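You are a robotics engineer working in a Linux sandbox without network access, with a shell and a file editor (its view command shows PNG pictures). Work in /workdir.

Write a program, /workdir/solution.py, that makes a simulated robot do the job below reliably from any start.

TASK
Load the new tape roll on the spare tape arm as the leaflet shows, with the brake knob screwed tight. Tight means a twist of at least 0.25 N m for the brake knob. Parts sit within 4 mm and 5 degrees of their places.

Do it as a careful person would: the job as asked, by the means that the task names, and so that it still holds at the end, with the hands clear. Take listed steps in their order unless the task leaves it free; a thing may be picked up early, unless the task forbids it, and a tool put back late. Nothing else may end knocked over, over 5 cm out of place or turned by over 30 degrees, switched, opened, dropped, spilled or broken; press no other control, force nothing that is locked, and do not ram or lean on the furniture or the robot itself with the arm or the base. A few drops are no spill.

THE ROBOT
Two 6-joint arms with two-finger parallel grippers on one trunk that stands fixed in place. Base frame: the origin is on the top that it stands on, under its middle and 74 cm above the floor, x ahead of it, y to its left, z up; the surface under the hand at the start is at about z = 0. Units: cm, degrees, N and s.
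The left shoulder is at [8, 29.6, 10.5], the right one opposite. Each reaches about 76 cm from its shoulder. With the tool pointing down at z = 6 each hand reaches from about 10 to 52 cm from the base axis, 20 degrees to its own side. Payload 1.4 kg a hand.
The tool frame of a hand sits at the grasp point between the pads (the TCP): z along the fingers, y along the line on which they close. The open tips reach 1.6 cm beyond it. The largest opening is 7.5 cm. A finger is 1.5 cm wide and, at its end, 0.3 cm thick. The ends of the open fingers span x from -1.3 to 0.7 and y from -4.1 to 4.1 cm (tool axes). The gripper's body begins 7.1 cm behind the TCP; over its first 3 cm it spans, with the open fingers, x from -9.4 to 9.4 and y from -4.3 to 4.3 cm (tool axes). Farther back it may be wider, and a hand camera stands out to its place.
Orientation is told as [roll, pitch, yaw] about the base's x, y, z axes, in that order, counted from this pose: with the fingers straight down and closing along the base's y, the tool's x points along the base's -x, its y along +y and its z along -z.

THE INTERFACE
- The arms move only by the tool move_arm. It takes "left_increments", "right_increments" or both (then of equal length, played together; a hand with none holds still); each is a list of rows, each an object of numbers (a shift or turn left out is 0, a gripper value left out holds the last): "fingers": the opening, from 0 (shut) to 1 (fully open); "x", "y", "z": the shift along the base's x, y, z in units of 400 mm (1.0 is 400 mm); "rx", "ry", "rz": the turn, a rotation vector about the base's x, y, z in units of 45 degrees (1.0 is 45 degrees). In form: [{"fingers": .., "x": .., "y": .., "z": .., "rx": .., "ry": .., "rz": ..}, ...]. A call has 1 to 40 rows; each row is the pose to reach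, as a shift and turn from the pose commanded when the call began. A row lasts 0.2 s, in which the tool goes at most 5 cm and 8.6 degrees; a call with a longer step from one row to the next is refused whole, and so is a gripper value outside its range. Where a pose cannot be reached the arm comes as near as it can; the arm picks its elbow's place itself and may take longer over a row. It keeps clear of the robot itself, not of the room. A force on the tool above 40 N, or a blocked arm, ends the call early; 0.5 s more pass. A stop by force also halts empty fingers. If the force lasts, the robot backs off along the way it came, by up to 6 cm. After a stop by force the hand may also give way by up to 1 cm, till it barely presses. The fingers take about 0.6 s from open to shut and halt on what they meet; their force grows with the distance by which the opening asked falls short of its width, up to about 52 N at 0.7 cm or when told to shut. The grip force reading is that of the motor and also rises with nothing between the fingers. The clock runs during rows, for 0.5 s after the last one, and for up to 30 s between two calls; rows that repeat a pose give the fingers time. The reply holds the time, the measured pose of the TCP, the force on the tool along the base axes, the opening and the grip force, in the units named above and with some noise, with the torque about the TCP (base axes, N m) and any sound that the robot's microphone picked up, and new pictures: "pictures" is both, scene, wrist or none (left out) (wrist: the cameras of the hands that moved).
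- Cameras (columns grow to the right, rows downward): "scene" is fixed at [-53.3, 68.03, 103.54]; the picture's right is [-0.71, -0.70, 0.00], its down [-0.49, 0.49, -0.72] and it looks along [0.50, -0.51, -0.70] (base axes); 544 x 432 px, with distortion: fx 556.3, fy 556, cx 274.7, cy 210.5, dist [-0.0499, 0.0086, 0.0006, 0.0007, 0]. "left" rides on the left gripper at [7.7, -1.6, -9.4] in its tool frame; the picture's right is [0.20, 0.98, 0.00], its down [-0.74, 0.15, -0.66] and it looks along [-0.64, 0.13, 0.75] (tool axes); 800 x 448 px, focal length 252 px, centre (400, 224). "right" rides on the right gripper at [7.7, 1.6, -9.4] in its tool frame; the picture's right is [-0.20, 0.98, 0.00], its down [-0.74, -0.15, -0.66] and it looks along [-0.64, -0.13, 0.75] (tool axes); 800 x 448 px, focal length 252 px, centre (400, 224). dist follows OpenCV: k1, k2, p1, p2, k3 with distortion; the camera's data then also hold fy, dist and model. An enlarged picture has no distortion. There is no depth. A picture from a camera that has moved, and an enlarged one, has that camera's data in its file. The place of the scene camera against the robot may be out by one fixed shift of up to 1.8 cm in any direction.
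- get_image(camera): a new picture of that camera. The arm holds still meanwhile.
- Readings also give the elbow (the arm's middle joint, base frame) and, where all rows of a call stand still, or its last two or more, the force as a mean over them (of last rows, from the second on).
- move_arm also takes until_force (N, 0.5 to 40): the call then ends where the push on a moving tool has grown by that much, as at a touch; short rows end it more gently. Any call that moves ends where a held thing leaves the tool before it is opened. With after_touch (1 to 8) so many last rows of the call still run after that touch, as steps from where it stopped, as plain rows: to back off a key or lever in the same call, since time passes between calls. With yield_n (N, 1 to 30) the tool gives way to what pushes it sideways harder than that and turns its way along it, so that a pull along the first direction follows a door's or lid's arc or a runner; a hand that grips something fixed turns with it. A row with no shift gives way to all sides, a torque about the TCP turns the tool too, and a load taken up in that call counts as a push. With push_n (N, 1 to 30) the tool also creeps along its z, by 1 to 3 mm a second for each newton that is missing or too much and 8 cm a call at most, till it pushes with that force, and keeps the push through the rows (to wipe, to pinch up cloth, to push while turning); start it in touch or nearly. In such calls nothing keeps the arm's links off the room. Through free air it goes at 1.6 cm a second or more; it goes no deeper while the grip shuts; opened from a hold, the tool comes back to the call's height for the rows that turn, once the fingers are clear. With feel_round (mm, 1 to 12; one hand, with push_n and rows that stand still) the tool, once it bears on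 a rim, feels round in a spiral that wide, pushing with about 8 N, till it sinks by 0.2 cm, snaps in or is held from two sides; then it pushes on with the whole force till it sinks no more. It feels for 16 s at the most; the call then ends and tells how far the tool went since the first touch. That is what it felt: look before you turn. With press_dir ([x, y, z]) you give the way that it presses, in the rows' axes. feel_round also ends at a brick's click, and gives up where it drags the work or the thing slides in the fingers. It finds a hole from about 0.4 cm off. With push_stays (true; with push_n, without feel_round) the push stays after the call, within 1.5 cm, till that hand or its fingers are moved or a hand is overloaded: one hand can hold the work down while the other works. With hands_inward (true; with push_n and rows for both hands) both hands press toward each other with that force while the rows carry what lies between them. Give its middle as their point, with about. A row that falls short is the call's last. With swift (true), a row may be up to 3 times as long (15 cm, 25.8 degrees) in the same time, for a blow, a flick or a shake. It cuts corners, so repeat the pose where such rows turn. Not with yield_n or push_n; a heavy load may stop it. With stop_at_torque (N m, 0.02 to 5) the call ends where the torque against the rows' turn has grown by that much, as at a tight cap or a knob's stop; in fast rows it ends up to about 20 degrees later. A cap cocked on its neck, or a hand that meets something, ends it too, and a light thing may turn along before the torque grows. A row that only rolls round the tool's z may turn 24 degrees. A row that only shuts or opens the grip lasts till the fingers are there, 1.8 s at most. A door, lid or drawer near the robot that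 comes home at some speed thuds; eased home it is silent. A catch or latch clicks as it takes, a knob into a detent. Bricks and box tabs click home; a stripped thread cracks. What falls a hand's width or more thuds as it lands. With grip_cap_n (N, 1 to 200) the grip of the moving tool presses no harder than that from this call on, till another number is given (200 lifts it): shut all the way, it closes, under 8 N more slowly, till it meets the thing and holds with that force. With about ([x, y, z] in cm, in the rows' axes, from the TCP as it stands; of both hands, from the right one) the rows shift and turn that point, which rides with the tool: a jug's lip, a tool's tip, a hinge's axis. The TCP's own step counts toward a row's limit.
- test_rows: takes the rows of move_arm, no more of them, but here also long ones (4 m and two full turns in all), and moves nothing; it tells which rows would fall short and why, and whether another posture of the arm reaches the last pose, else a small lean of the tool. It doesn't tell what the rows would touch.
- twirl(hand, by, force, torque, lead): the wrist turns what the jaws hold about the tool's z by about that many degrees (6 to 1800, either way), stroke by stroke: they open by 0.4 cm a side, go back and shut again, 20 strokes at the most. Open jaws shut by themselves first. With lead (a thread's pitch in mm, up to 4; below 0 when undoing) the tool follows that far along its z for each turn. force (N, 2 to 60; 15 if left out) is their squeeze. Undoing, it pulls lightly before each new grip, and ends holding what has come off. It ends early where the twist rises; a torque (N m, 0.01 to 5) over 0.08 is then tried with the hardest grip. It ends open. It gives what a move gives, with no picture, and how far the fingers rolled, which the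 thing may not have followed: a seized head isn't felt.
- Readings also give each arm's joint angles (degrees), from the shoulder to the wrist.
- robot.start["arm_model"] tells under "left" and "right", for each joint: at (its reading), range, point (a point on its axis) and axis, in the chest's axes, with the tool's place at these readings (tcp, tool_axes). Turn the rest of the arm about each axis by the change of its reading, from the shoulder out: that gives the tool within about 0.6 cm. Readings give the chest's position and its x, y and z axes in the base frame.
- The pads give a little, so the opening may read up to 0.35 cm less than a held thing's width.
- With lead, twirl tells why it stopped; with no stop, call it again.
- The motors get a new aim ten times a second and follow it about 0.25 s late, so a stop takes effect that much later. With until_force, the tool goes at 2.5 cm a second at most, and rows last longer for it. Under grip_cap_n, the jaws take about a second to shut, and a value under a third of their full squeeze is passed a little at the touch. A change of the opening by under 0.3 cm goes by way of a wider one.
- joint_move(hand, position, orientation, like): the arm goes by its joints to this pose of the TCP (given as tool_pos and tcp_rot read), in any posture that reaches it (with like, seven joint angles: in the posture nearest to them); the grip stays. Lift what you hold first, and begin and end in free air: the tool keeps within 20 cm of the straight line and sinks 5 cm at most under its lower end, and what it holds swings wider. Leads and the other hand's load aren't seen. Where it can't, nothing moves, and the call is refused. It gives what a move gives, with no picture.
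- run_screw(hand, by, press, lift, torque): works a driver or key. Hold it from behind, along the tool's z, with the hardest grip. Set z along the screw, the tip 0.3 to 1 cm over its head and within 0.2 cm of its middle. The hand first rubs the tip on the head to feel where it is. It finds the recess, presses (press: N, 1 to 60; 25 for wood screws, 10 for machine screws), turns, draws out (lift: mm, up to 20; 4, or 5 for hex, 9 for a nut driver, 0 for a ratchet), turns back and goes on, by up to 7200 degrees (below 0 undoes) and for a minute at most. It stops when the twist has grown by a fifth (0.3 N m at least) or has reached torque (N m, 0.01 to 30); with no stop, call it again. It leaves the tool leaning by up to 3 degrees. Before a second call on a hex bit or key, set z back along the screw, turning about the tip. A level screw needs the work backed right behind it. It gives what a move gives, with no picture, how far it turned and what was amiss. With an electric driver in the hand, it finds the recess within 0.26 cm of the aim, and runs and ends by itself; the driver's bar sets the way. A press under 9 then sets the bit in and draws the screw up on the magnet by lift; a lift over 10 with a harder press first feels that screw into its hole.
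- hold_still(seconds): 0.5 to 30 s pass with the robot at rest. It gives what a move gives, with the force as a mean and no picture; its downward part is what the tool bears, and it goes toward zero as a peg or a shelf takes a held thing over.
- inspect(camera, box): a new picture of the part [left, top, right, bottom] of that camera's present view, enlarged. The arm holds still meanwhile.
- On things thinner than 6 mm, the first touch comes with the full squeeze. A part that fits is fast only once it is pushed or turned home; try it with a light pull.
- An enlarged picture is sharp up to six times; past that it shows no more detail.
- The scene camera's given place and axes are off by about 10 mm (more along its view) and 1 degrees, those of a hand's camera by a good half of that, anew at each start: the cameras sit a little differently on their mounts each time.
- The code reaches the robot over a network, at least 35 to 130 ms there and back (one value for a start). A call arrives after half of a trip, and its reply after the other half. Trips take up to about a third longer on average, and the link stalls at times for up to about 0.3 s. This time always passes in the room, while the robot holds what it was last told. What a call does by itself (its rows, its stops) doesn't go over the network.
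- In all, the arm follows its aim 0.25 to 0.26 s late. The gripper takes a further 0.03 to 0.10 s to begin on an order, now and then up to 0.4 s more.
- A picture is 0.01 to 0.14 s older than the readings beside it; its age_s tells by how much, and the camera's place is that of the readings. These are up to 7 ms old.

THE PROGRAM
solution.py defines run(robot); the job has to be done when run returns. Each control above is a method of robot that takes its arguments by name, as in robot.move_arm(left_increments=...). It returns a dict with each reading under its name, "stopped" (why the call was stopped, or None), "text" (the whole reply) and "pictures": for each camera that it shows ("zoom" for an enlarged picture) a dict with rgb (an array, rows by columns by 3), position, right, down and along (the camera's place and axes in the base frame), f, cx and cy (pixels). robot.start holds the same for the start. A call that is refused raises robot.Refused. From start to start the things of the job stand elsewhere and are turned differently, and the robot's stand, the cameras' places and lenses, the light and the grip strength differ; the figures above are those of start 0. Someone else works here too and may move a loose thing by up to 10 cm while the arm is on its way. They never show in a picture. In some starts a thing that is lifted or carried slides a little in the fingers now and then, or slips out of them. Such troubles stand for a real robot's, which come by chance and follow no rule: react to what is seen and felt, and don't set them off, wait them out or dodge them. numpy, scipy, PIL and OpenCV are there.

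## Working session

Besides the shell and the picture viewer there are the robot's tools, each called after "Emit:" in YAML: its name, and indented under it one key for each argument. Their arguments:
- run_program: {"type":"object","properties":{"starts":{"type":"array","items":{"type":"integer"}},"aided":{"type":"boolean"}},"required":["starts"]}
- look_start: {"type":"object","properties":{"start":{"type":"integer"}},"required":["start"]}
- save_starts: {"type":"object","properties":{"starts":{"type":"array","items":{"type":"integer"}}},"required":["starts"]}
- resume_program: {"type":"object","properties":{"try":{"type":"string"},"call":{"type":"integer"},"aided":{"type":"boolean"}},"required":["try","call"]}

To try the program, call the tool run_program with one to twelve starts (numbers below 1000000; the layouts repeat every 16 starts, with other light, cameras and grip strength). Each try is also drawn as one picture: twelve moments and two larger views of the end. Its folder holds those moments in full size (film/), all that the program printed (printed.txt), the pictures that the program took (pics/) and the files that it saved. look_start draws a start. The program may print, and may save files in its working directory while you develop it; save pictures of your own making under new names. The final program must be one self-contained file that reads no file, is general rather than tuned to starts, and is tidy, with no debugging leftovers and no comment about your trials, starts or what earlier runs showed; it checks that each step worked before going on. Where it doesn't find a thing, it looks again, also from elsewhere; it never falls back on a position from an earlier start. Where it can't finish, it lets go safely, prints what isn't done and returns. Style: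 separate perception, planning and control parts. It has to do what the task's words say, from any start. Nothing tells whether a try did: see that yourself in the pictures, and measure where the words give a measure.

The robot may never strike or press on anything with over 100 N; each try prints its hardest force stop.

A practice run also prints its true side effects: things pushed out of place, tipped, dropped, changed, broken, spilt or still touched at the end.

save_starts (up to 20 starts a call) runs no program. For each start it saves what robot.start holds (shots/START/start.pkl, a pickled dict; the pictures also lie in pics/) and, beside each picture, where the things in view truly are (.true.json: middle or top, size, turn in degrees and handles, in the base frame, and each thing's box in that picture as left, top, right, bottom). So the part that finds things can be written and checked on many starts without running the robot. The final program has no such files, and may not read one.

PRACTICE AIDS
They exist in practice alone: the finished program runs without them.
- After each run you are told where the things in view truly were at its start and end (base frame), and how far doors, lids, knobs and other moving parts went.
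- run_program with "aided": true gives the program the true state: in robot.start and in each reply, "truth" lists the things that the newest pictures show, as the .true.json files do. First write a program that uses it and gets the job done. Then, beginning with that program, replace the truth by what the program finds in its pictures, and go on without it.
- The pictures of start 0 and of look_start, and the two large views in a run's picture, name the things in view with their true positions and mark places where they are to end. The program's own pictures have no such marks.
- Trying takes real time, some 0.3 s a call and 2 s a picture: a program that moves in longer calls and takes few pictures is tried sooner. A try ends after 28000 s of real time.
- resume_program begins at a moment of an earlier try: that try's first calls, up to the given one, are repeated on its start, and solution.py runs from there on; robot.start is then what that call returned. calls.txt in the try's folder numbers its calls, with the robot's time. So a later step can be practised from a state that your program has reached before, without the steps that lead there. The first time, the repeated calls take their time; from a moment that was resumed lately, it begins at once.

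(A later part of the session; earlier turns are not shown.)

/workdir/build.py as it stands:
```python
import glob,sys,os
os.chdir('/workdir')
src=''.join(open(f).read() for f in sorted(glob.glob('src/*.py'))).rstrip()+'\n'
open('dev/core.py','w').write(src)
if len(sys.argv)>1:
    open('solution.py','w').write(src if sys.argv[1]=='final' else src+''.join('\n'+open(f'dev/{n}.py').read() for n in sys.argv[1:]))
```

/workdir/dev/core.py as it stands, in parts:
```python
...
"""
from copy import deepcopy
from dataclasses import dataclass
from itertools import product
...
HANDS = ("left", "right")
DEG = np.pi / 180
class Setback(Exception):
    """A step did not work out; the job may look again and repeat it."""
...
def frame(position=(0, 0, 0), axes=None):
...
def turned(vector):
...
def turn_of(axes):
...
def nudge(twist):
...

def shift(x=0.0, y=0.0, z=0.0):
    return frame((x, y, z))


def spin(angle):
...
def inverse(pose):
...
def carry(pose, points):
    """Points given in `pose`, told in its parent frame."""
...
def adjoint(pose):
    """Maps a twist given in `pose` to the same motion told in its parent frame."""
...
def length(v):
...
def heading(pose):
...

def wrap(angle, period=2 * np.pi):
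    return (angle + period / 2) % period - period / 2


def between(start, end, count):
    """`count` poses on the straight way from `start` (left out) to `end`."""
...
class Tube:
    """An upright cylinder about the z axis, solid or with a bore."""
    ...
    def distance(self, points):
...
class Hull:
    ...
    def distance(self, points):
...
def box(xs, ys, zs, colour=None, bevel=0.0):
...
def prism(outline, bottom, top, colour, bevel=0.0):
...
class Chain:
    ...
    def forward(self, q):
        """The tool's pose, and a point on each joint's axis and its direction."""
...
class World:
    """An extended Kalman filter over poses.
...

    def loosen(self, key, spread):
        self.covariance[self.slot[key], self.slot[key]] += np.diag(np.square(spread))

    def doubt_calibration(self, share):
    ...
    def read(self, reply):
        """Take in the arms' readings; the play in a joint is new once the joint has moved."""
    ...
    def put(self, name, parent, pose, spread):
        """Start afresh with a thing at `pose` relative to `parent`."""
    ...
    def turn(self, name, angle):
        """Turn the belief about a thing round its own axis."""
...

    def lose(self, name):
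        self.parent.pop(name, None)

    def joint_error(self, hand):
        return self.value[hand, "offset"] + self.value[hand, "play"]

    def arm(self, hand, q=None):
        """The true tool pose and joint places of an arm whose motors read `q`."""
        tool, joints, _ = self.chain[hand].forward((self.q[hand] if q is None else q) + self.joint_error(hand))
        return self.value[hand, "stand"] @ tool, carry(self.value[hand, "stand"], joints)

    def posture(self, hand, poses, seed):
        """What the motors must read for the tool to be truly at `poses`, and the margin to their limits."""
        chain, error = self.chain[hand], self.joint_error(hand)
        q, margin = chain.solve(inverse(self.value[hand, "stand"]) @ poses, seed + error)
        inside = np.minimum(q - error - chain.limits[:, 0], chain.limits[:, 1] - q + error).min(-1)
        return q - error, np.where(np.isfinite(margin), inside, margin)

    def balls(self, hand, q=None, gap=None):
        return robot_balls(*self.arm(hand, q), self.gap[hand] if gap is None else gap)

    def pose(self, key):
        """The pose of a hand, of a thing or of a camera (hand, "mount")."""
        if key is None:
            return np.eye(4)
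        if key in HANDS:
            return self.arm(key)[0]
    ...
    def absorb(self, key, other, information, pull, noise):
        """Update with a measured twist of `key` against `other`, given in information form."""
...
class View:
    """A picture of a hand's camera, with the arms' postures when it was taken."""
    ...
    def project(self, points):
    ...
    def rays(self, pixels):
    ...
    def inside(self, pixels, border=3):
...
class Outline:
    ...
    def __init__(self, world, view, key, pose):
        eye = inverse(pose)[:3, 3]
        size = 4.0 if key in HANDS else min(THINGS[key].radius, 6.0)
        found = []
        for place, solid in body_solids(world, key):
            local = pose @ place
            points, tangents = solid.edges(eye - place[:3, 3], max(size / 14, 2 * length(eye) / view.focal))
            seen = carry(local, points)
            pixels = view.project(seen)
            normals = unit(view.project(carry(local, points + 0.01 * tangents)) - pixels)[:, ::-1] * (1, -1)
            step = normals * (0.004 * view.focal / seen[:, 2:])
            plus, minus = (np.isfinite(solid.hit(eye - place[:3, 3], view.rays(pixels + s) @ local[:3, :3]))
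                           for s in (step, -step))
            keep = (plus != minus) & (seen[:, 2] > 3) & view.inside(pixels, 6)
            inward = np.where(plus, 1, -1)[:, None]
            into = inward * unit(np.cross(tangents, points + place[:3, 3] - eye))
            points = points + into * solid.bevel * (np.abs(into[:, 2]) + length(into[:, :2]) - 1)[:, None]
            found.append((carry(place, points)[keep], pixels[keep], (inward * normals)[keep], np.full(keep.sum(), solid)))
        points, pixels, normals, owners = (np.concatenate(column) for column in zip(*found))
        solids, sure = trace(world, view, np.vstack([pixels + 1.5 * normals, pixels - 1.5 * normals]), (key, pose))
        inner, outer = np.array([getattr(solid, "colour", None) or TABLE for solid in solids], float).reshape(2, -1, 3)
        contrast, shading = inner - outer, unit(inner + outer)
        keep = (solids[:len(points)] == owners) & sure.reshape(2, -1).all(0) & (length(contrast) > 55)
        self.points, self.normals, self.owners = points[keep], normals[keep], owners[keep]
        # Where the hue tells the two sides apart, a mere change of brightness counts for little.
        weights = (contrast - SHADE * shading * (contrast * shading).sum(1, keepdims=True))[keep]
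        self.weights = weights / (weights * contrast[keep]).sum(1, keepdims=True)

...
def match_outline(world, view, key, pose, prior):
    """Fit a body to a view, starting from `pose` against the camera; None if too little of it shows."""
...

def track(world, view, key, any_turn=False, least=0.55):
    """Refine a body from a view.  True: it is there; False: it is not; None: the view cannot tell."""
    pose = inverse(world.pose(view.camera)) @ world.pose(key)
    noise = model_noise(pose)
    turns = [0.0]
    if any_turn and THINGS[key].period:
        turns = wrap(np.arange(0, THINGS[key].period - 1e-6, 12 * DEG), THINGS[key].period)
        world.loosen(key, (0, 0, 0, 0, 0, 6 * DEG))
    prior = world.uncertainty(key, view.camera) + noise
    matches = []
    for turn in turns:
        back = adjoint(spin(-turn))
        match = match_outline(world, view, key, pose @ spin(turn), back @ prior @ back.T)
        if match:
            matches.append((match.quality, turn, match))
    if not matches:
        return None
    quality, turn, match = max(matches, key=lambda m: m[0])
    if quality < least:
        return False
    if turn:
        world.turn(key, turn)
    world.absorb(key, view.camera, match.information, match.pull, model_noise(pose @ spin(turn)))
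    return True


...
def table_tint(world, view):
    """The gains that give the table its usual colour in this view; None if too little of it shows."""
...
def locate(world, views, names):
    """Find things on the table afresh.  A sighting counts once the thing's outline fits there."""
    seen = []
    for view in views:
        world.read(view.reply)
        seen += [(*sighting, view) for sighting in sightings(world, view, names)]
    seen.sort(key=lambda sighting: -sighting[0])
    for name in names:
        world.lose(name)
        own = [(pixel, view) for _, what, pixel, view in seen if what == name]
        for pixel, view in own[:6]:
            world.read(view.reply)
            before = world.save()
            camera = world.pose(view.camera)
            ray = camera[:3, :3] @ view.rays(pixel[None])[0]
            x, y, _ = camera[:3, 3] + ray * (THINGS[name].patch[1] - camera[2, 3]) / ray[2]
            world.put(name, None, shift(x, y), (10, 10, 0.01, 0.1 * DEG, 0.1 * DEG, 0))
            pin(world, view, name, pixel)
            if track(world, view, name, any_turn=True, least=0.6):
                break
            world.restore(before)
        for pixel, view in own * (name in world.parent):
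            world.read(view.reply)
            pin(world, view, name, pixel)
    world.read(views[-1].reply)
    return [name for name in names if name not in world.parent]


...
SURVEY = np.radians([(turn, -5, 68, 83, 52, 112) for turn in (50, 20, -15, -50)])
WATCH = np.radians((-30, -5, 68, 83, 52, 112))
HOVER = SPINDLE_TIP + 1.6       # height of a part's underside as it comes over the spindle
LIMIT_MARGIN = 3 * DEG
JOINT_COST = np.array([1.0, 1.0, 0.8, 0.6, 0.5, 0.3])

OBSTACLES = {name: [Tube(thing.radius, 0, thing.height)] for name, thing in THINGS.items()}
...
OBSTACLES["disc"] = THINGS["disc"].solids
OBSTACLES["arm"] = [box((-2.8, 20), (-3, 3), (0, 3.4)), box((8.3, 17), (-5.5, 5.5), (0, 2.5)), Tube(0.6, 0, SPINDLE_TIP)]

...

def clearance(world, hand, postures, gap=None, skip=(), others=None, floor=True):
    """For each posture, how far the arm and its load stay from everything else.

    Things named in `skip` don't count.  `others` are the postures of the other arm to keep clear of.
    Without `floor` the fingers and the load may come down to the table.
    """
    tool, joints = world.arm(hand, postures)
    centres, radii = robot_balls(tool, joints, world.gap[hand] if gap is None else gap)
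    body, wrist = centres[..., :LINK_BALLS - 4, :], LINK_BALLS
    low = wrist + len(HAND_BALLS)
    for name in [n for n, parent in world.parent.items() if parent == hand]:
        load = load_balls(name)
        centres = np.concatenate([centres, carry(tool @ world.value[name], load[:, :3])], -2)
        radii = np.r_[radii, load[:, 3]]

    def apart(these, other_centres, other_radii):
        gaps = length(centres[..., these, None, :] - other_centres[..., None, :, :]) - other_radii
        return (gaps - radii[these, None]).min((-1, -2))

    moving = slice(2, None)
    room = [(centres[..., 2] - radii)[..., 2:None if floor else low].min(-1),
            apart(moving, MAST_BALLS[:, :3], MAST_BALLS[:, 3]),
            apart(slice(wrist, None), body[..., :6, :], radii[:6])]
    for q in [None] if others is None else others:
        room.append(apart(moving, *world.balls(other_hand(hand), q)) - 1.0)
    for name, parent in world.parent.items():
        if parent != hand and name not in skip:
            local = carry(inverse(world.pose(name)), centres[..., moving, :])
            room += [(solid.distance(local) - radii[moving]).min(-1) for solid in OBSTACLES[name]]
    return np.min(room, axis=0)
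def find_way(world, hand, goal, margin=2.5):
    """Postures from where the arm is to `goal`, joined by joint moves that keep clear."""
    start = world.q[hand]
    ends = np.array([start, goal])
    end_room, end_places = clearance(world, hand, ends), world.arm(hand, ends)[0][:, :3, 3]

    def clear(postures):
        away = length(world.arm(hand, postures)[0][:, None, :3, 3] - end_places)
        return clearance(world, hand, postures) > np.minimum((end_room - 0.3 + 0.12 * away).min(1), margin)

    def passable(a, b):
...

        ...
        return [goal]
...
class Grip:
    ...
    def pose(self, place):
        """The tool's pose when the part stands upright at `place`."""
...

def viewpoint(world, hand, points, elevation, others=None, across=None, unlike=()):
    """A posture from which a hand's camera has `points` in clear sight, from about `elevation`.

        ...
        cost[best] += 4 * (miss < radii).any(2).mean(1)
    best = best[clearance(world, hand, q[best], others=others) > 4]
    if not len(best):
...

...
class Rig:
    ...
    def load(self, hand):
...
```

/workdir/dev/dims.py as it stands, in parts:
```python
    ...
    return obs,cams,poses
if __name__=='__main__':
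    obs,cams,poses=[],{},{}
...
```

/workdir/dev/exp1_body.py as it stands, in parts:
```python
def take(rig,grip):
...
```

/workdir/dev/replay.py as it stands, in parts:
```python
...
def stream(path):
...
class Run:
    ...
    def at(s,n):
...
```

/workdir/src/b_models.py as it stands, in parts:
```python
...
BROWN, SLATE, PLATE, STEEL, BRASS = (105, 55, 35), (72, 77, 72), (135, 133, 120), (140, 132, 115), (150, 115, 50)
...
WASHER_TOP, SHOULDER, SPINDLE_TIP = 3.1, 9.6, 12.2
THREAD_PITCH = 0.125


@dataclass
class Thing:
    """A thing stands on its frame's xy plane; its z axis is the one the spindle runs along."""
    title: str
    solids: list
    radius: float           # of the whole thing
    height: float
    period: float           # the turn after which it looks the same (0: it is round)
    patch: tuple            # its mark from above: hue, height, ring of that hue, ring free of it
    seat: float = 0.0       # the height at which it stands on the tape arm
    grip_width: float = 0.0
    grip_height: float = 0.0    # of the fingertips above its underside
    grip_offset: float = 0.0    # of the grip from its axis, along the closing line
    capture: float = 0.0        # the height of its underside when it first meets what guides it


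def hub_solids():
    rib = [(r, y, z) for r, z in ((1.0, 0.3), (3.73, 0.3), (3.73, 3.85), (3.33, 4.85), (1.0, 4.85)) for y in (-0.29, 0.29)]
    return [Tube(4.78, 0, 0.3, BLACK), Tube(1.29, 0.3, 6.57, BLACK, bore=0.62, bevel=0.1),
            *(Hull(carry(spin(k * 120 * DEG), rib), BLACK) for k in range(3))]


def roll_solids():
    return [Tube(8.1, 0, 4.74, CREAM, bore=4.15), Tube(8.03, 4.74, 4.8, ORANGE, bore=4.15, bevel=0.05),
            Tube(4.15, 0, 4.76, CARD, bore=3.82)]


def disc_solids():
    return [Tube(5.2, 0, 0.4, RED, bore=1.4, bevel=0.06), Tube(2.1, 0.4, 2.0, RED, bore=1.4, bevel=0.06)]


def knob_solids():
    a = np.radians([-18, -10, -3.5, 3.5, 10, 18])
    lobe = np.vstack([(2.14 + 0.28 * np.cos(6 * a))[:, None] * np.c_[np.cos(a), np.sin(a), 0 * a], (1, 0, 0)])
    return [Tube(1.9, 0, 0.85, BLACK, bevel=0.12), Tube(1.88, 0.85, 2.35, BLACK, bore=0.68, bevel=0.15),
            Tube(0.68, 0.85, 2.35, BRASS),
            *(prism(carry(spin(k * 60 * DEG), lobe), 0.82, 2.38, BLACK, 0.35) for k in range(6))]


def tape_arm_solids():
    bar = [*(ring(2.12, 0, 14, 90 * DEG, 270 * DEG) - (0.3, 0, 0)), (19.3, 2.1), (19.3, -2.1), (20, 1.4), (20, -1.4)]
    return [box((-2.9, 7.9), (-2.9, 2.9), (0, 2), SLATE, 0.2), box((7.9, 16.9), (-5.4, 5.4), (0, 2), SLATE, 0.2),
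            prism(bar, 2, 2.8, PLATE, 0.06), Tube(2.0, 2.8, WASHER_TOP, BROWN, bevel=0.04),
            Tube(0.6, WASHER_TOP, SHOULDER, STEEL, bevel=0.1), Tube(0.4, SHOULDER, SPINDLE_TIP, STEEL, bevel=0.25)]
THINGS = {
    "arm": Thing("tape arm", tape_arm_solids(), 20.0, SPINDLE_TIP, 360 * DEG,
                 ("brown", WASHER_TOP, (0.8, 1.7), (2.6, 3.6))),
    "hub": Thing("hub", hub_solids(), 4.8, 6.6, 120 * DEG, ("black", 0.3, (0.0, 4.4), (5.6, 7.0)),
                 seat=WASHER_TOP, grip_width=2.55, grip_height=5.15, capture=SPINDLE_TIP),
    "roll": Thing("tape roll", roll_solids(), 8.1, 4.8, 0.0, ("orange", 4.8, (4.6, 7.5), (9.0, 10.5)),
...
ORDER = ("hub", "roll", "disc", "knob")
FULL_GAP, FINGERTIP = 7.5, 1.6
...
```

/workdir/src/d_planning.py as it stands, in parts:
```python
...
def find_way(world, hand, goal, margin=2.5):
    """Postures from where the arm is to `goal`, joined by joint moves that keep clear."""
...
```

View /workdir/tmp/a.png

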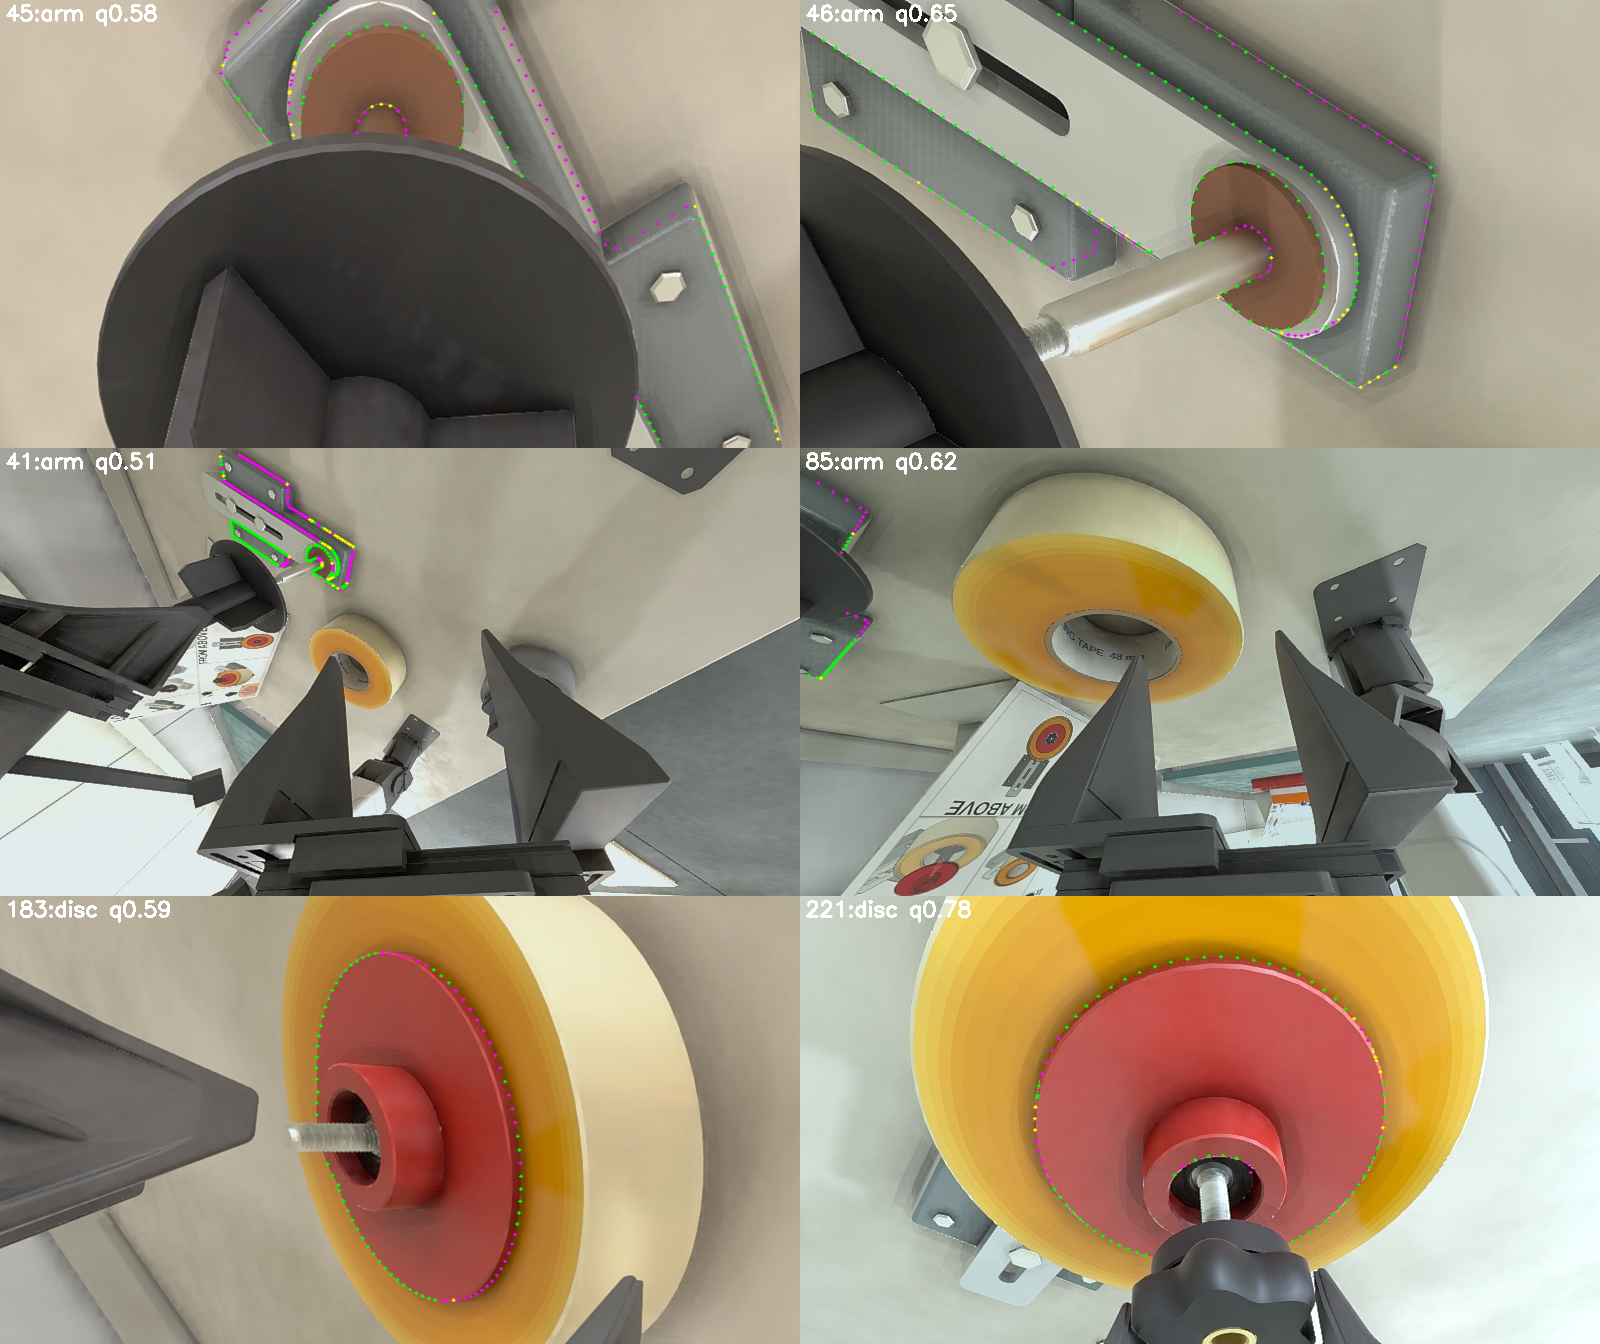

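```bash
cd /workdir && export OMP_NUM_THREADS=1 && python - <<'EOF'
import sys;sys.path.insert(0,'dev')
from replay import *
from core import *
np.set_printoptions(precision=2,suppress=True)
R=Run('009_start6')
for n,pts in ((45,[((686,183),0),((696,215),1.9),((603,233),0)]),(46,[((313,265),0),((275,280),1.9),((633,181),0),((598,367),0)])):
    w,v=R.at(n);rel=inverse(w.pose(v.camera))@w.pose('arm');m=match_outline(w,v,'arm',rel,np.diag(np.r_[[.3]*3,[1*DEG]*3]**2));cam=inverse(rel@nudge(m.twist))
    for p,z in pts:
        r=cam[:3,:3]@v.rays(np.array([p],float))[0];print(n,p,cam[:3,3]+r*(z-cam[2,3])/r[2])
EOF
```

```text
45 (686, 183) [7.32 5.37 0.  ]
45 (696, 215) [7.15 5.44 1.9 ]
45 (603, 233) [7.32 2.95 0.  ]
46 (313, 265) [7.34 5.57 0.  ]
46 (275, 280) [6.98 5.24 1.9 ]
46 (633, 181) [-2.81 -2.53  0.  ]
46 (598, 367) [-2.87  2.99  0.  ]
```

```bash
cd /workdir && export OMP_NUM_THREADS=1 && python - <<'EOF'
p='src/b_models.py';s=open(p).read()
s=s.replace("(-2.9, 7.9)","(-2.9, 7.15)").replace("(7.9, 16.9)","(7.15, 16.9)")
s=s.replace("""            prism(bar, 2, 2.8, PLATE, 0.06), Tube(2.0,""","""            prism(bar, 2, 2.75, SLATE), prism(bar, 2.75, 2.8, PLATE), Tube(2.0,""").replace("(0.3, 0, 0)), (19.3","(0.35, 0, 0)), (19.3")
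s=s.replace("THREAD_PITCH = 0.125","THREAD_START, THREAD_PITCH = 11.05, 0.125     # where the loose knob comes to rest; its way per turn")
s=s.replace("""    capture: float = 0.0        # the height of its underside when it first meets what guides it
""","""    capture: float = 0.0        # the height of its underside when it first meets what guides it
    least_match: float = 0.55   # the share of its outline that must show for it to count as seen
    shadow: float = -1.0        # below this height its outline is lost in its own shadow
""")
s=s.replace("""("brown", WASHER_TOP, (0.8, 1.7), (2.6, 3.6))),""","""("brown", WASHER_TOP, (0.8, 1.7), (2.6, 3.6)), least_match=0.5, shadow=0.4),""")
open(p,'w').write(s)

p='src/c_perception.py';s=open(p).read()
s=s.replace("""    def loosen(self, key, spread):
        self.covariance[self.slot[key], self.slot[key]] += np.diag(np.square(spread))
""","""    def loosen(self, key, spread, about=np.eye(4)):
        \"\"\"Add doubt to a pose, along and round the axes of the frame `about` within it.\"\"\"
        root = adjoint(about) * spread
        self.covariance[self.slot[key], self.slot[key]] += root @ root.T
""")
s=s.replace("""    def lose(self, name):
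        self.parent.pop(name, None)
""","""    def lose(self, name):
        self.parent.pop(name, None)

    def on(self, parent):
        return [name for name, carrier in self.parent.items() if carrier == parent and name != "arm"]

    def hand_over(self, name, parent, spread):
        self.put(name, parent, inverse(self.pose(parent)) @ self.pose(name), spread)

    def hold_to(self, name, pose, spread):
        \"\"\"Update with the knowledge that a thing has about `pose`, whatever its turn.\"\"\"
        miss = inverse(self.value[name]) @ pose @ spin(heading(self.value[name]))
        information = np.diag(np.r_[np.square(spread) ** -1.0, 0])
        self.absorb(name, self.parent[name], information, information @ twist_of(miss), np.zeros((6, 6)))

    @contextmanager
    def supposing(self, **places):
        \"\"\"For planning: as if some things had another (parent, pose).\"\"\"
        parents, values = dict(self.parent), dict(self.value)
        for name, (parent, pose) in places.items():
            self.parent[name], self.value[name] = parent, pose
        try:
            yield
        finally:
            self.parent, self.value = parents, values
""")
s=s.replace("""        keep = (solids[:len(points)] == owners) & sure.reshape(2, -1).all(0) & (length(contrast) > 55)
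""","""        keep = (solids[:len(points)] == owners) & sure.reshape(2, -1).all(0) & (length(contrast) > 55)
        if key in THINGS:
            keep &= points[:, 2] > THINGS[key].shadow
""")
s=s.replace("def track(world, view, key, any_turn=False, least=0.55):","def track(world, view, key, any_turn=False):")
s=s.replace("    if quality < least:","    if quality < (THINGS[key].least_match if key in THINGS else 0.6):")
s=s.replace("any_turn=True, least=0.6)","any_turn=True)")
open(p,'w').write(s)

p='src/a_geometry.py';s=open(p).read()
s=s.replace("from copy import deepcopy","from contextlib import contextmanager\nfrom copy import deepcopy").replace("from dataclasses import dataclass","from dataclasses import dataclass, replace")
s=s.replace("""def shift(x=0.0""","""def twist_of(pose):
    return np.r_[pose[:3, 3], turn_of(pose[:3, :3])]


def shift(x=0.0""")
s=s.replace("""def wrap(angle""","""def unspun(pose):
    \"\"\"A pose without its turn about its own z axis.\"\"\"
    return pose @ spin(-heading(pose))


def wrap(angle""")
open(p,'w').write(s)

p='src/d_planning.py';s=open(p).read()
a=s.index("@dataclass\nclass Grip");b=s.index("def viewpoint(")
s=s[:a]+'''@dataclass
class Grip:
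    """How a hand holds a part: leaning outward by `tilt`, pointing toward `azimuth`."""
    name: str
    hand: str
    tilt: float
    side: int           # the side of the roll's wall that is held
    azimuth: float = 0.0

    def pose(self, place):
        """The tool's pose when the part stands at the pose `place`, whose turn does not count."""
        thing = THINGS[self.name]
        axes = turned((0, 0, self.azimuth)) @ turned((0, -self.tilt, 0)) @ np.diag([-1.0, 1, -1])
        tip = (0, 0, thing.grip_height) + self.side * thing.grip_offset * axes[:, 1]
        return unspun(place) @ frame(tip - FINGERTIP * axes[:, 2], axes)

    def approach(self, world, place):
        """The pose, above whatever stands about, from which the fingers go straight in."""
        thing = THINGS[self.name]
        rise = max(thing.height, tallest(world) - place[2, 3]) + 2.8 - thing.grip_height
        if length(place[:2, 3] - world.pose("arm")[:2, 3]) < 3:
            return shift(z=max(rise, SPINDLE_TIP + 1.5 - place[2, 3] - thing.grip_height)) @ self.pose(place)
        return self.pose(place) @ shift(z=-rise / np.cos(self.tilt))

    def opening(self):
        return min(THINGS[self.name].grip_width + 2.6, FULL_GAP)


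def on_spindle(world, height):
    return world.pose("arm") @ shift(z=height)


def carrying_pose(world, grip, place):
    """The tool's pose that puts the part, as it truly sits in the fingers, at `place`."""
    held = world.value[grip.name]
    return unspun(place) @ spin(heading(grip.pose(place) @ held)) @ inverse(held)


def bearing(world, hand, place):
    """The direction from an arm's foot to a place."""
    dx, dy, _ = place[:3, 3] - world.arm(hand)[1][0]
    return np.arctan2(dy, dx)


def posture_for(world, hand, poses, place):
    """Postures for tool poses near `place`, in the arm's usual bend, and their margins."""
    inward = world.chain[hand].axes[0, 2]
    return world.posture(hand, poses, np.r_[inward * bearing(world, hand, place), np.radians([15, 85, 60, 90, 0])])


def rate_grips(world, style, place, turns, poses_of, skip):
    """The grips of one style, turned by `turns` from the bearing, and their costs (infinite: not possible)."""
    grips = [replace(style, azimuth=bearing(world, style.hand, place) + turn) for turn in turns]
    q, margin = posture_for(world, style.hand, np.array([poses_of(grip) for grip in grips]), place)
    margin = margin.min(1)
    able = margin > LIMIT_MARGIN
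    costs = np.full(len(grips), np.inf)
    if able.any():
        q = q[able]
        room = clearance(world, style.hand, q, style.opening(), skip, [WATCH], floor=None).min(1)
        cost = (np.abs(turns[able]) / (60 * DEG) + 2 * np.maximum(1 - margin[able] / (12 * DEG), 0)
                + 3 * np.maximum(1 - room / 3, 0) + np.maximum(45 * DEG - q[..., 2].min(1), 0)
                + np.maximum(outreach(world, style.hand, q).max(1) - FRONT, 0) / 3)
        costs[able] = np.where(room > 0.8, cost, np.inf)
    return grips, costs


def table_grip(world, style, place):
    """The best grip of a style for taking or leaving a part at a place on the table: (cost, grip)."""
    grips, costs = rate_grips(world, style, place, np.radians(np.arange(-105, 106, 15)),
                              lambda grip: [grip.pose(place), *between(grip.pose(place), grip.approach(world, place), 3)],
                              [style.name])
    return costs.min(), grips[costs.argmin()]


def spindle_grips(world, style, heights):
    """The grips of a style that can hold a part on the spindle at all of `heights`, and their costs."""
    grips, costs = rate_grips(world, style, on_spindle(world, 0), np.radians(np.arange(-60, 61, 7.5)),
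                              lambda grip: [grip.pose(on_spindle(world, z)) for z in heights],
                              [*world.on("arm"), style.name, "arm"])
    if style.name == "roll":
        finger = np.array([grip.azimuth for grip in grips]) + style.side * 82 * DEG
        from_gap = np.abs(wrap(finger - heading(world.pose("hub")) - 60 * DEG, 120 * DEG))
        costs += np.where(from_gap < 22 * DEG, from_gap / (20 * DEG), np.inf)
    return grips, costs


def spindle_grip(world, style):
    """The best grip of a style for lowering a part onto the spindle: (cost, grip)."""
    grips, costs = spindle_grips(world, style, (HOVER + 1.5 * (style.name == "roll"), THINGS[style.name].seat - 0.5))
    if style.name == "knob":        # it has to be turned onto the thread before the fingers let go
        costs += np.r_[[np.inf] * START_STEPS, costs[:-START_STEPS]] / 2
    return costs.min(), grips[costs.argmin()]


def grip_styles(name):
    """(cost, style) for every way of holding a part."""
    return [(abs(tilt - 20) / 15, Grip(name, hand, tilt * DEG, side)) for hand in HANDS for tilt in range(5, 50, 5)
            for side in ((1, -1) if THINGS[name].grip_offset else (1,))]


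def cheapest(plans):
    """The rest of the (cost, ...) tuple with the least cost; None if none is possible."""
    cost, *plan = min(plans, key=lambda plan: plan[0], default=(np.inf,))
    return plan if np.isfinite(cost) else None


def mounting_styles(world, name):
    """(cost, grip at the spindle) for every style in which a part can be mounted."""
    rated = [(cost, *spindle_grip(world, style)) for cost, style in grip_styles(name)]
    return [(cost + more, grip) for cost, more, grip in rated if np.isfinite(more)]


def plan_transfer(world, name, styles=None):
    """The grips at the table and at the spindle with which one hand can mount a part; None if none can."""
    plans = []
    for cost, at_spindle in mounting_styles(world, name) if styles is None else styles:
        more, at_table = table_grip(world, at_spindle, world.pose(name))
        plans.append((cost + more, at_table, at_spindle))
    return cheapest(plans)


def mounted_before(name):
    """The places that the parts before `name` will have, for `World.supposing`."""
    return {earlier: ("arm", shift(z=THINGS[earlier].seat)) for earlier in ORDER[:ORDER.index(name)]}


def in_the_way(world, name):
    """The later parts that could no longer be lifted once `name` is on the spindle."""
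    foot = world.pose("arm")[:2, 3]
    return [later for later in ORDER[ORDER.index(name) + 1:] if later in world.on(None)
            and length(world.pose(later)[:2, 3] - foot) < THINGS[name].radius + THINGS[later].radius + 2.5]


def free_spots(world, name):
    """Places on the table with room all round for a part, nearest first."""
    radius = THINGS[name].radius
    spots = np.array([(x, y, 1.0) for x in np.arange(14, FRONT - radius - 2, 3) for y in np.arange(-45, 46, 3)])
    room = [length(spots[:, :2] - world.pose("arm")[:2, 3]) - THINGS["roll"].radius - 2,
            *(length(spots[:, :2] - world.arm(hand)[1][0, :2]) - 9 for hand in HANDS)]
    for other in ["arm", *world.on(None)]:
        if other != name:
            room += [solid.distance(carry(inverse(world.pose(other)), spots)) for solid in OBSTACLES[other]]
    spots = spots[np.min(room, axis=0) > radius + 4.5]
    return [shift(x, y) for x, y, _ in spots[np.argsort(length(spots - world.pose(name)[:3, 3]))]]


def plan_relay(world, name):
    """Two grips and a spot: moving a part there lets one hand mount it when its turn has come."""
    takes = [(cost, *table_grip(world, style, world.pose(name))) for cost, style in grip_styles(name)]
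    takes = sorted(((cost + more, grip) for cost, more, grip in takes if np.isfinite(more)), key=lambda take: take[0])
    later = {earlier: place for earlier, place in mounted_before(name).items() if world.parent.get(earlier) != "arm"}
    with world.supposing(**later):
        styles = sorted(mounting_styles(world, name), key=lambda style: style[0])[:4]
    for limit in (1.5, np.inf):
        for spot in free_spots(world, name)[:80]:
            with world.supposing(**later, **{name: (None, spot)}):
                if min((table_grip(world, style, spot)[0] for _, style in styles), default=np.inf) >= limit:
                    continue
            for _, at_table in takes[:6]:
                cost, at_spot = table_grip(world, at_table, spot)
                if cost < 2 * limit:
                    return at_table, at_spot, spot
    raise Setback(f"no hand can bring the {THINGS[name].title} within reach")


def plan_strokes(world):
    """The grips at the beginning and at the end of the longest easy stroke that turns the knob."""
    plans = []
    for cost, style in grip_styles("knob"):
        grips, costs = spindle_grips(world, style, (THREAD_START + 4.5, THINGS["knob"].seat - 0.5))
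        plans += [(cost + costs[low:high + 1].max() - (high - low) / 2, grips[high], grips[low])
                  for high in range(len(grips)) for low in range(high - START_STEPS)]
    if not cheapest(plans):
        raise Setback("no hand can turn the knob")
    return cheapest(plans)


'''+s[b:]
s=s.replace("""LIMIT_MARGIN = 3 * DEG
""","""FRONT = 37.0                    # beyond this the leaflet may stand, leaning back
START_STEPS = 5                 # steps of 7.5 degrees by which the knob is started on its thread
LIMIT_MARGIN = 3 * DEG
""")
s=s.replace("box((8.3, 17), (-5.5, 5.5), (0, 2.5))","box((7, 17), (-5.5, 5.5), (0, 2.5))")
s=s.replace("def clearance(world, hand, postures, gap=None, skip=(), others=None, floor=True):","""def tallest(world):
    \"\"\"The height of the tallest part that is not mounted or held; it may be pushed anywhere.\"\"\"
    return max((THINGS[name].height for name in ORDER if world.parent.get(name) is None), default=0)


def outreach(world, hand, postures):
    \"\"\"For each posture, how far forward a board that leans back must stand to be clear of the arm.\"\"\"
    centres, radii = world.balls(hand, postures)
    x, z = centres[..., 0] + radii, centres[..., 2]
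    return np.where(z - radii < 28, x - 0.5 * z, 0).max(-1)


def clearance(world, hand, postures, gap=None, skip=(), others=None, floor=0.0):""")
s=s.replace("    Without `floor` the fingers and the load may come down to the table.","    The fingers and the load keep above the height `floor`, if one is given.")
s=s.replace("    for name in [n for n, parent in world.parent.items() if parent == hand]:","    for name in world.on(hand):")
s=s.replace("""    room = [(centres[..., 2] - radii)[..., 2:None if floor else low].min(-1),
""","""    heights = centres[..., 2] - radii
    room = [heights[..., 2:low].min(-1) if floor is None else heights[..., 2:].min(-1) - floor,
""")
s=s.replace("""    end_room, end_places = clearance(world, hand, ends), world.arm(hand, ends)[0][:, :3, 3]
""","""    end_room, end_places = clearance(world, hand, ends), world.arm(hand, ends)[0][:, :3, 3]
    front = max(FRONT, outreach(world, hand, ends).max() + 0.5)
    floor = min(tallest(world), max(end_room.min() - 1.0, 0) + 4.0)
""").replace("XX","")
s=s.replace("""    floor = min(tallest(world), max(end_room.min() - 1.0, 0) + 4.0)
""","").replace("end_room, end_places = clearance(world, hand, ends), world","floor = tallest(world)\n    end_room, end_places = clearance(world, hand, ends, floor=floor), world")
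s=s.replace("""        return clearance(world, hand, postures) > np.minimum((end_room - 0.3 + 0.12 * away).min(1), margin)""","""        needed = np.minimum((end_room - 0.3 + 0.12 * away).min(1), margin)
        return (clearance(world, hand, postures, floor=floor) > needed) & (outreach(world, hand, postures) < front)""")
s=s.replace("    best = best[clearance(world, hand, q[best], others=others) > 4]","    best = best[(clearance(world, hand, q[best], others=others, floor=tallest(world)) > 3.5)\n                & (outreach(world, hand, q[best]) < FRONT)]")
s=s.replace("""WATCH = np.radians""","""SURVEY_AGAIN = np.radians([(turn, -25, 95, 80, 90, 0) for turn in (85, 55, 25, -5, -35, -65)])
WATCH = np.radians""")
open(p,'w').write(s)
EOF
grep -n "SURVEY\|WATCH" src/d_planning.py | head; sed -n 1,30p dev/t_plan.py >/dev/null
cat > dev/t_plan.py <<'EOF'
import pickle,time,numpy as np,core as C,json,glob,sys
from core import *
SP={0:-5,1:-15,2:15,3:10,4:0,5:-10,6:0,7:-20,8:-10,9:5,10:15,11:-15,12:20,13:-5,14:-15,15:0}
def world(i,sp=None):
    st=pickle.load(open(f'/workdir/shots/{i}/start.pkl','rb'));w=C.World(st)
    for f in glob.glob(f'/workdir/shots/{i}/pics/*.true.json'):
        d=json.load(open(f));d=d if isinstance(d,list) else d['things']
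        for x in d:
            n=x['name'].split()[-1]
            if n in C.THINGS: w.put(n,None,C.shift(*x['centre'][:2])@C.spin(np.radians(x['yaw'])),np.zeros(6))
    w.put('arm',None,C.shift(31,SP[i] if sp is None else sp),np.zeros(6));w.q={h:C.WATCH.copy() for h in C.HANDS};return w
def g(w,a,place): return f"{wrap(a.azimuth-bearing(w,a.hand,place))/DEG:.0f}"
if __name__=='__main__':
  w=world(0)
  for h in HANDS:
    for S in (SURVEY,SURVEY_AGAIN): print(h,outreach(w,h,S).round(0),clearance(w,h,S).round(0),w.arm(h,S)[0][:,:3,3].round(0).tolist())
  for i in range(16):
    w=world(i);out=[];t=time.time()
    for n in C.ORDER:
        for l in in_the_way(w,n):
            a,b,s=plan_relay(w,l);out.append(f"aside {l} {a.hand[0]} t{a.tilt/DEG:.0f} {s[:2,3]}");w.put(l,None,s,np.zeros(6))
        p=C.plan_transfer(w,n)
        if p: a,b=p;out.append(f"{n} {a.hand[0]} t{a.tilt/C.DEG:.0f} s{a.side} {g(w,a,w.pose(n))} {g(w,b,w.pose('arm'))}")
        else: out.append(n+' NONE')
        w.put(n,'arm',C.shift(z=C.THINGS[n].seat),np.zeros(6))
    a,b=plan_strokes(w);out.append(f"strokes {a.hand[0]} t{a.tilt/DEG:.0f} {g(w,a,w.pose('arm'))} {g(w,b,w.pose('arm'))}")
    print(i,SP[i],' | '.join(out),round(time.time()-t,1))
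EOF
python build.py; cd dev; python t_plan.py
```

```text
5:SURVEY = np.radians([(turn, -5, 68, 83, 52, 112) for turn in (50, 20, -15, -50)])
6:SURVEY_AGAIN = np.radians([(turn, -25, 95, 80, 90, 0) for turn in (85, 55, 25, -5, -35, -65)])
7:WATCH = np.radians((-30, -5, 68, 83, 52, 112))
177:        room = clearance(world, style.hand, q, style.opening(), skip, [WATCH], floor=None).min(1)
left [8. 8. 8. 8.] [11. 11. 11. 11.] [[15.0, -2.0, 39.0], [30.0, 7.0, 39.0], [39.0, 25.0, 39.0], [36.0, 44.0, 39.0]]
left [ 8.  9. 15. 15. 13.  8.] [7. 7. 7. 7. 7. 7.] [[8.0, 10.0, 25.0], [17.0, 14.0, 25.0], [24.0, 22.0, 25.0], [26.0, 32.0, 25.0], [22.0, 41.0, 25.0], [14.0, 48.0, 25.0]]
right [8. 8. 8. 8.] [13. 13. 13. 13.] [[15.0, 2.0, 39.0], [30.0, -7.0, 39.0], [39.0, -25.0, 39.0], [36.0, -45.0, 39.0]]
right [ 8.  9. 15. 15. 13.  8.] [7. 7. 7. 7. 7. 7.] [[8.0, -10.0, 25.0], [17.0, -14.0, 25.0], [24.0, -22.0, 25.0], [26.0, -32.0, 25.0], [22.0, -41.0, 25.0], [14.0, -48.0, 25.0]]
0 -5 hub l t25 s1 0 0 | roll l t20 s1 -30 30 | disc r t20 s1 -45 0 | knob l t20 s1 -30 0 | strokes r t30 60 -60 5.0
1 -15 hub r t20 s1 -45 0 | aside knob r t30 [ 14. -12.] | roll r t20 s-1 0 -7 | disc r t20 s1 0 0 | knob l t30 s1 0 7 | strokes r t20 60 -60 5.8
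2 15 hub l t20 s1 0 0 | roll l t20 s1 0 7 | disc l t20 s1 -15 0 | knob l t30 s1 0 0 | strokes l t20 60 -60 4.6
3 10 hub r t30 s1 0 0 | roll l t20 s1 15 15 | disc r t25 s1 0 0 | knob l t20 s1 0 0 | strokes l t25 60 -60 4.8
4 0 aside knob r t30 [ 32. -18.] | hub l t20 s1 0 0 | roll l t20 s1 0 30 | disc l t20 s1 0 0 | knob r t20 s1 0 0 | strokes r t30 60 -60 5.4
5 -10 hub l t30 s1 0 0 | aside knob r t25 [ 23. -27.] | roll r t20 s-1 -15 -15 | disc r t20 s1 0 0 | knob r t20 s1 -60 0 | strokes r t25 60 -60 6.2
6 0 hub l t20 s1 0 0 | roll l t20 s1 -15 30 | disc r t20 s1 -30 0 | knob r t20 s1 0 0 | strokes l t30 60 -60 4.1
7 -20 hub r t20 s1 0 0 | aside knob l t20 [ 14. -15.] | roll r t20 s-1 -15 0 | disc r t20 s1 0 0 | knob r t20 s1 -60 0 | strokes r t20 60 -60 5.6
8 -10 hub r t20 s1 0 0 | roll r t35 s-1 0 -15 | disc r t20 s1 -45 0 | knob r t20 s1 15 0 | strokes r t25 60 -60 4.7
9 5 hub l t25 s1 0 0 | roll l t20 s1 0 22 | disc r t20 s1 15 0 | knob l t30 s1 45 0 | strokes l t30 60 -60 3.9
10 15 hub l t20 s1 0 0 | roll l t20 s1 0 7 | disc l t20 s1 0 0 | knob l t20 s1 30 0 | strokes l t20 60 -60 4.0
11 -15 hub r t20 s1 45 0 | aside knob l t20 [20.  0.] | roll r t20 s-1 0 -7 | disc r t20 s1 0 0 | knob r t20 s1 0 0 | strokes r t20 60 -60 5.8
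12 20 hub l t20 s1 0 0 | aside knob l t20 [29.  3.] | roll l t20 s1 -15 0 | disc l t10 s1 0 0 | knob l t20 s1 45 0 | strokes l t20 60 -60 5.6
13 -5 hub l t25 s1 0 0 | roll r t20 s-1 0 -22 | disc r t20 s1 -30 0 | knob r t20 s1 -60 0 | strokes r t30 60 -60 4.7
14 -15 hub r t20 s1 0 0 | aside knob l t25 [ 14. -12.] | roll r t20 s-1 -30 -7 | disc r t20 s1 0 0 | knob l t30 s1 0 7 | strokes r t20 60 -60 5.6
15 0 hub l t20 s1 0 0 | aside knob r t20 [14. -6.] | roll l t20 s1 0 30 | disc r t20 s1 -30 0 | knob l t20 s1 0 0 | strokes l t30 60 -60 4.2
```

```bash
cd /workdir && export OMP_NUM_THREADS=1 && python - <<'EOF'
p='src/d_planning.py';s=open(p).read()
a=s.index("def plan_strokes(");b=s.index("def viewpoint(")
s=s[:a]+'''def plan_strokes(world):
    """The grip in the middle of the widest easy arc for turning the knob, and how far that reaches to each side."""
    plans = []
    for cost, style in grip_styles("knob"):
        grips, low = spindle_grips(world, style, (THREAD_START + 0.5, THINGS["knob"].seat - 0.5))
        _, high = spindle_grips(world, style, (HOVER,))
        plans += [(cost + high[k] + low[k - n:k + n + 1].max() - n, grips[k], n * 7.5 * DEG)
                  for n in range(3, 9) for k in range(n, len(grips) - n)]
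    if not cheapest(plans):
        raise Setback("no hand can turn the knob")
    return cheapest(plans)


'''+s[b:]
open(p,'w').write(s)
EOF
cat > src/e_control.py <<'EOF'
# ======================================================================================
# Control: moving the arms and taking pictures
# ======================================================================================

DITHER = np.radians([0.6, 1.0, -1.0, 1.0, 0.8, 0.7])


class Stopped(Setback):
    """The robot ended a move early."""


class Arm:
    """Drives one arm through postures (as its motors read them) and keeps track of its command."""

    def __init__(self, rig, hand):
        self.rig, self.world, self.hand = rig, rig.world, hand
        self.chain = self.world.chain[hand]
        self.aim = self.world.q[hand].copy()    # the posture it is told to have
        self.sag = np.zeros(6)                  # what a load adds to that
        self.opening = FULL_GAP

    def load(self):
        return next(iter(self.world.on(self.hand)), None)

    def pose(self):
        """Where the tool truly is."""
        return self.world.pose(self.hand)

    def resting(self):
        """The posture it would come to if its joints had no friction."""
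        return self.aim + self.sag

    def aimed_pose(self):
        return self.world.arm(self.hand, self.resting())[0]

    def postures(self, poses):
        q, margin = self.world.posture(self.hand, np.asarray(poses), self.resting())
        if np.min(margin) < 0:
            raise Setback(f"the {self.hand} arm cannot reach there")
        return q

    def play(self, postures, **options):
        """One row for each posture."""
        for first in range(0, len(postures), 40):
            aims = np.asarray(postures[first:first + 40]) - self.sag
            start, poses = self.chain.forward(self.aim)[0], self.chain.forward(aims)[0]
            steps = np.c_[(poses - start)[:, :3, 3] / 40, turn_of(poses[:, :3, :3] @ start[:3, :3].T) / (45 * DEG)]
            rows = [dict(zip(("x", "y", "z", "rx", "ry", "rz"), step), fingers=self.opening / FULL_GAP)
                    for step in steps.tolist()]
            reply = self.rig.call("move_arm", **{self.hand + "_increments": rows}, **options)
            cut_short = reply["stopped"] or "out of reach" in reply["text"]
            self.aim = self.world.q[self.hand].copy() if cut_short else aims[-1]
            self.rig.check_loads()
            if cut_short:
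                raise Stopped(f"the {self.hand} arm stopped: {reply['stopped'] or 'out of reach'}")

    def glide(self, postures, pace=3.5, **options):
        """Through the postures by joint moves, at `pace` cm a row at most, easing in and out."""
        corners = [self.resting(), *postures]
        dense = np.vstack([corners[0], *(np.linspace(a, b, 31)[1:] for a, b in zip(corners, corners[1:]))])
        poses = self.chain.forward(dense)[0]
        swing = length(turn_of(poses[1:, :3, :3] @ np.swapaxes(poses[:-1, :3, :3], 1, 2)))
        way = np.maximum(length(np.diff(poses[:, :3, 3], axis=0)), swing / (1.9 * DEG))
        rows = np.r_[0, np.cumsum(way / pace + 1e-9)]
        speed = np.minimum(np.arange(1, int(rows[-1]) + 4), 3.0)
        progress = np.cumsum(np.minimum(speed, speed[::-1]) if len(speed) > 5 else np.ones(len(speed)))
        self.play(np.array([np.interp(progress / progress[-1] * rows[-1], rows, column) for column in dense.T]).T,
                  **options)

    def travel(self, goal):
        if np.abs(goal - self.resting()).max() > 3 * DEG:
            self.glide(find_way(self.world, self.hand, goal), 2.5 if self.load() else 4.0)

    def travel_to(self, pose, place):
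        q, margin = posture_for(self.world, self.hand, pose, place)
        if margin < 0:
            raise Setback(f"the {self.hand} arm cannot reach there")
        self.glide(find_way(self.world, self.hand, q), 2.5 if self.load() else 4.0)

    def slide(self, pose, pace=1.0):
        """Take the tool straight to a true pose."""
        self.glide(self.postures(between(self.aimed_pose(), pose, 6)), pace)

    def settle(self, strength=1.6):
        """Shake the friction out of the joints with a fading dither, and learn where the arm rests."""
        fade = strength * np.r_[np.linspace(1, 0, 9) * (-1) ** np.arange(9), 0]
        self.play(self.resting() + fade[:, None] * DITHER)
        if self.load():
            self.sag = self.world.q[self.hand] - self.aim
        else:
            self.aim, self.sag = self.world.q[self.hand].copy(), np.zeros(6)

    def relax(self):
        """Aim at where the arm is, so that it neither bears nor presses."""
        self.sag = np.zeros(6)
        self.glide([self.world.q[self.hand]])

    def set_fingers(self, opening):
        self.opening = opening
        self.play([self.resting()] * 5)

    def grips(self, name):
        return abs(self.world.gap[self.hand] - THINGS[name].grip_width) < 0.6


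class Rig:
    """The robot, with every reply passed on to the filter."""

    def __init__(self, robot):
        self.robot, self.reply = robot, robot.start
        self.world = World(robot.start)
        self.arms = {hand: Arm(self, hand) for hand in HANDS}
        self.tints = {hand: [] for hand in HANDS}

    def call(self, control, **arguments):
        try:
            self.reply = getattr(self.robot, control)(**arguments)
        except self.robot.Refused as refusal:
            raise Setback(f"{control} was refused: {refusal}") from refusal
        self.world.read(self.reply)
        return self.reply

    def check_loads(self):
        for arm in self.arms.values():
            name = arm.load()
            if name and self.world.gap[arm.hand] < THINGS[name].grip_width - 1.2:
                self.world.lose(name)
                arm.sag = np.zeros(6)
                raise Setback(f"the {THINGS[name].title} slipped out of the fingers")

    def tint(self, hand):
        return np.median(self.tints[hand], axis=0) if self.tints[hand] else 1.0

    def wide_view(self, hand, learn_tint=False):
        picture = self.call("get_image", camera=hand)["pictures"][hand]
        tint = table_tint(self.world, View(hand, picture, self.reply)) if learn_tint else None
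        if tint is not None:
            self.tints[hand].append(tint)
        return View(hand, picture, self.reply, self.tint(hand))

    def close_view(self, hand, points):
        """An enlarged picture of some points; None if the camera does not face them."""
        whole = View(hand, self.robot.start["pictures"][hand], self.reply)
        seen = carry(inverse(self.world.pose(whole.camera)), points)
        pixels = whole.project(seen[seen[:, 2] > 3])
        if not whole.inside(pixels).any():
            return None
        low, high = np.clip([pixels.min(0), pixels.max(0)], 0, whole.size)
        half = whole.size / 2 * np.clip(((high - low + 12) / whole.size).max(), 1 / 6, 1)
        middle = np.clip((low + high) / 2, half, whole.size - half)
        reply = self.call("inspect", camera=hand, box=np.r_[middle - half, middle + half].round().astype(int).tolist())
        return View(hand, reply["pictures"]["zoom"], reply, self.tint(hand))


EOF
python - <<'EOF'
import sys;sys.path.insert(0,'/workdir/dev')
from replay import *
R=Run('009_start6')
print(list(R.log[229][2].keys()));print(list(R.log[205][2].keys()));print(R.log[229][2]['text']);print(R.log[227][2].keys())
for l in stream('/workdir/runs/011_start6/log.pkl'):
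    if l[0]=='hold_still' or l[2].get('stopped'): print(l[0],{k:v for k,v in l[2].items() if k.startswith(('right','stop'))})
EOF
```

```text
['stopped', 'text', '4.27 times; it has an f, cx and cy of its own', 'truth', 'pictures']
['stopped', 'text', 'taken', 'truth', 'pictures']
4.27 times; it has an f, cx and cy of its own
dict_keys(['stopped', 'text', 'time_s', 'left_tool_pos', 'left_tcp_rot', 'left_wrist_force', 'left_wrist_torque', 'left_finger_gap', 'left_grip_force', 'left_joint angles', 'left_elbow', 'right_tool_pos', 'right_tcp_rot', 'right_wrist_force', 'right_wrist_torque', 'right_finger_gap', 'right_grip_force', 'right_joint angles', 'right_elbow', "right joints allow a turn about the tool's z of", 'chest position', 'chest axes', 'truth', 'pictures'])
move_arm {'stopped': 'stopped in row 15 (right hand): the torque grew by the amount asked; the commanded pose is now the measured one', 'right_tool_pos': [30.1, 0.81, 13.78], 'right_tcp_rot': [4.5, -25.7, 43.4], 'right_wrist_force': [-0.1, 0.2, -0.2], 'right_wrist_torque': [0.12, 0.08, -0.03], 'right_finger_gap': 4.59, 'right_grip_force': 50.0, 'right_joint angles': [50.7, 11.6, 0.0, 90.1, 52.3, 88.7, 6.6], 'right_elbow': [10.66, -24.15, 36.67], "right joints allow a turn about the tool's z of": [110.0, -130.0], 'stopped in row 15 (right hand)': 'the torque grew by the amount asked; the commanded pose is now the measured one'}
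hold_still {'stopped': None, 'right_tool_pos': [30.11, 0.81, 13.78], 'right_tcp_rot': [4.5, -25.7, 43.4], 'right_wrist_force': [0.0, -0.2, -0.1], 'right_mean force': [0.3, -0.15, -0.2], 'right_wrist_torque': [0.1, 0.03, -0.08], 'right_finger_gap': 4.59, 'right_grip_force': 49.5, 'right_joint angles': [50.7, 11.6, 0.0, 90.1, 52.3, 88.7, 6.6], 'right_elbow': [10.66, -24.15, 36.67]}
```

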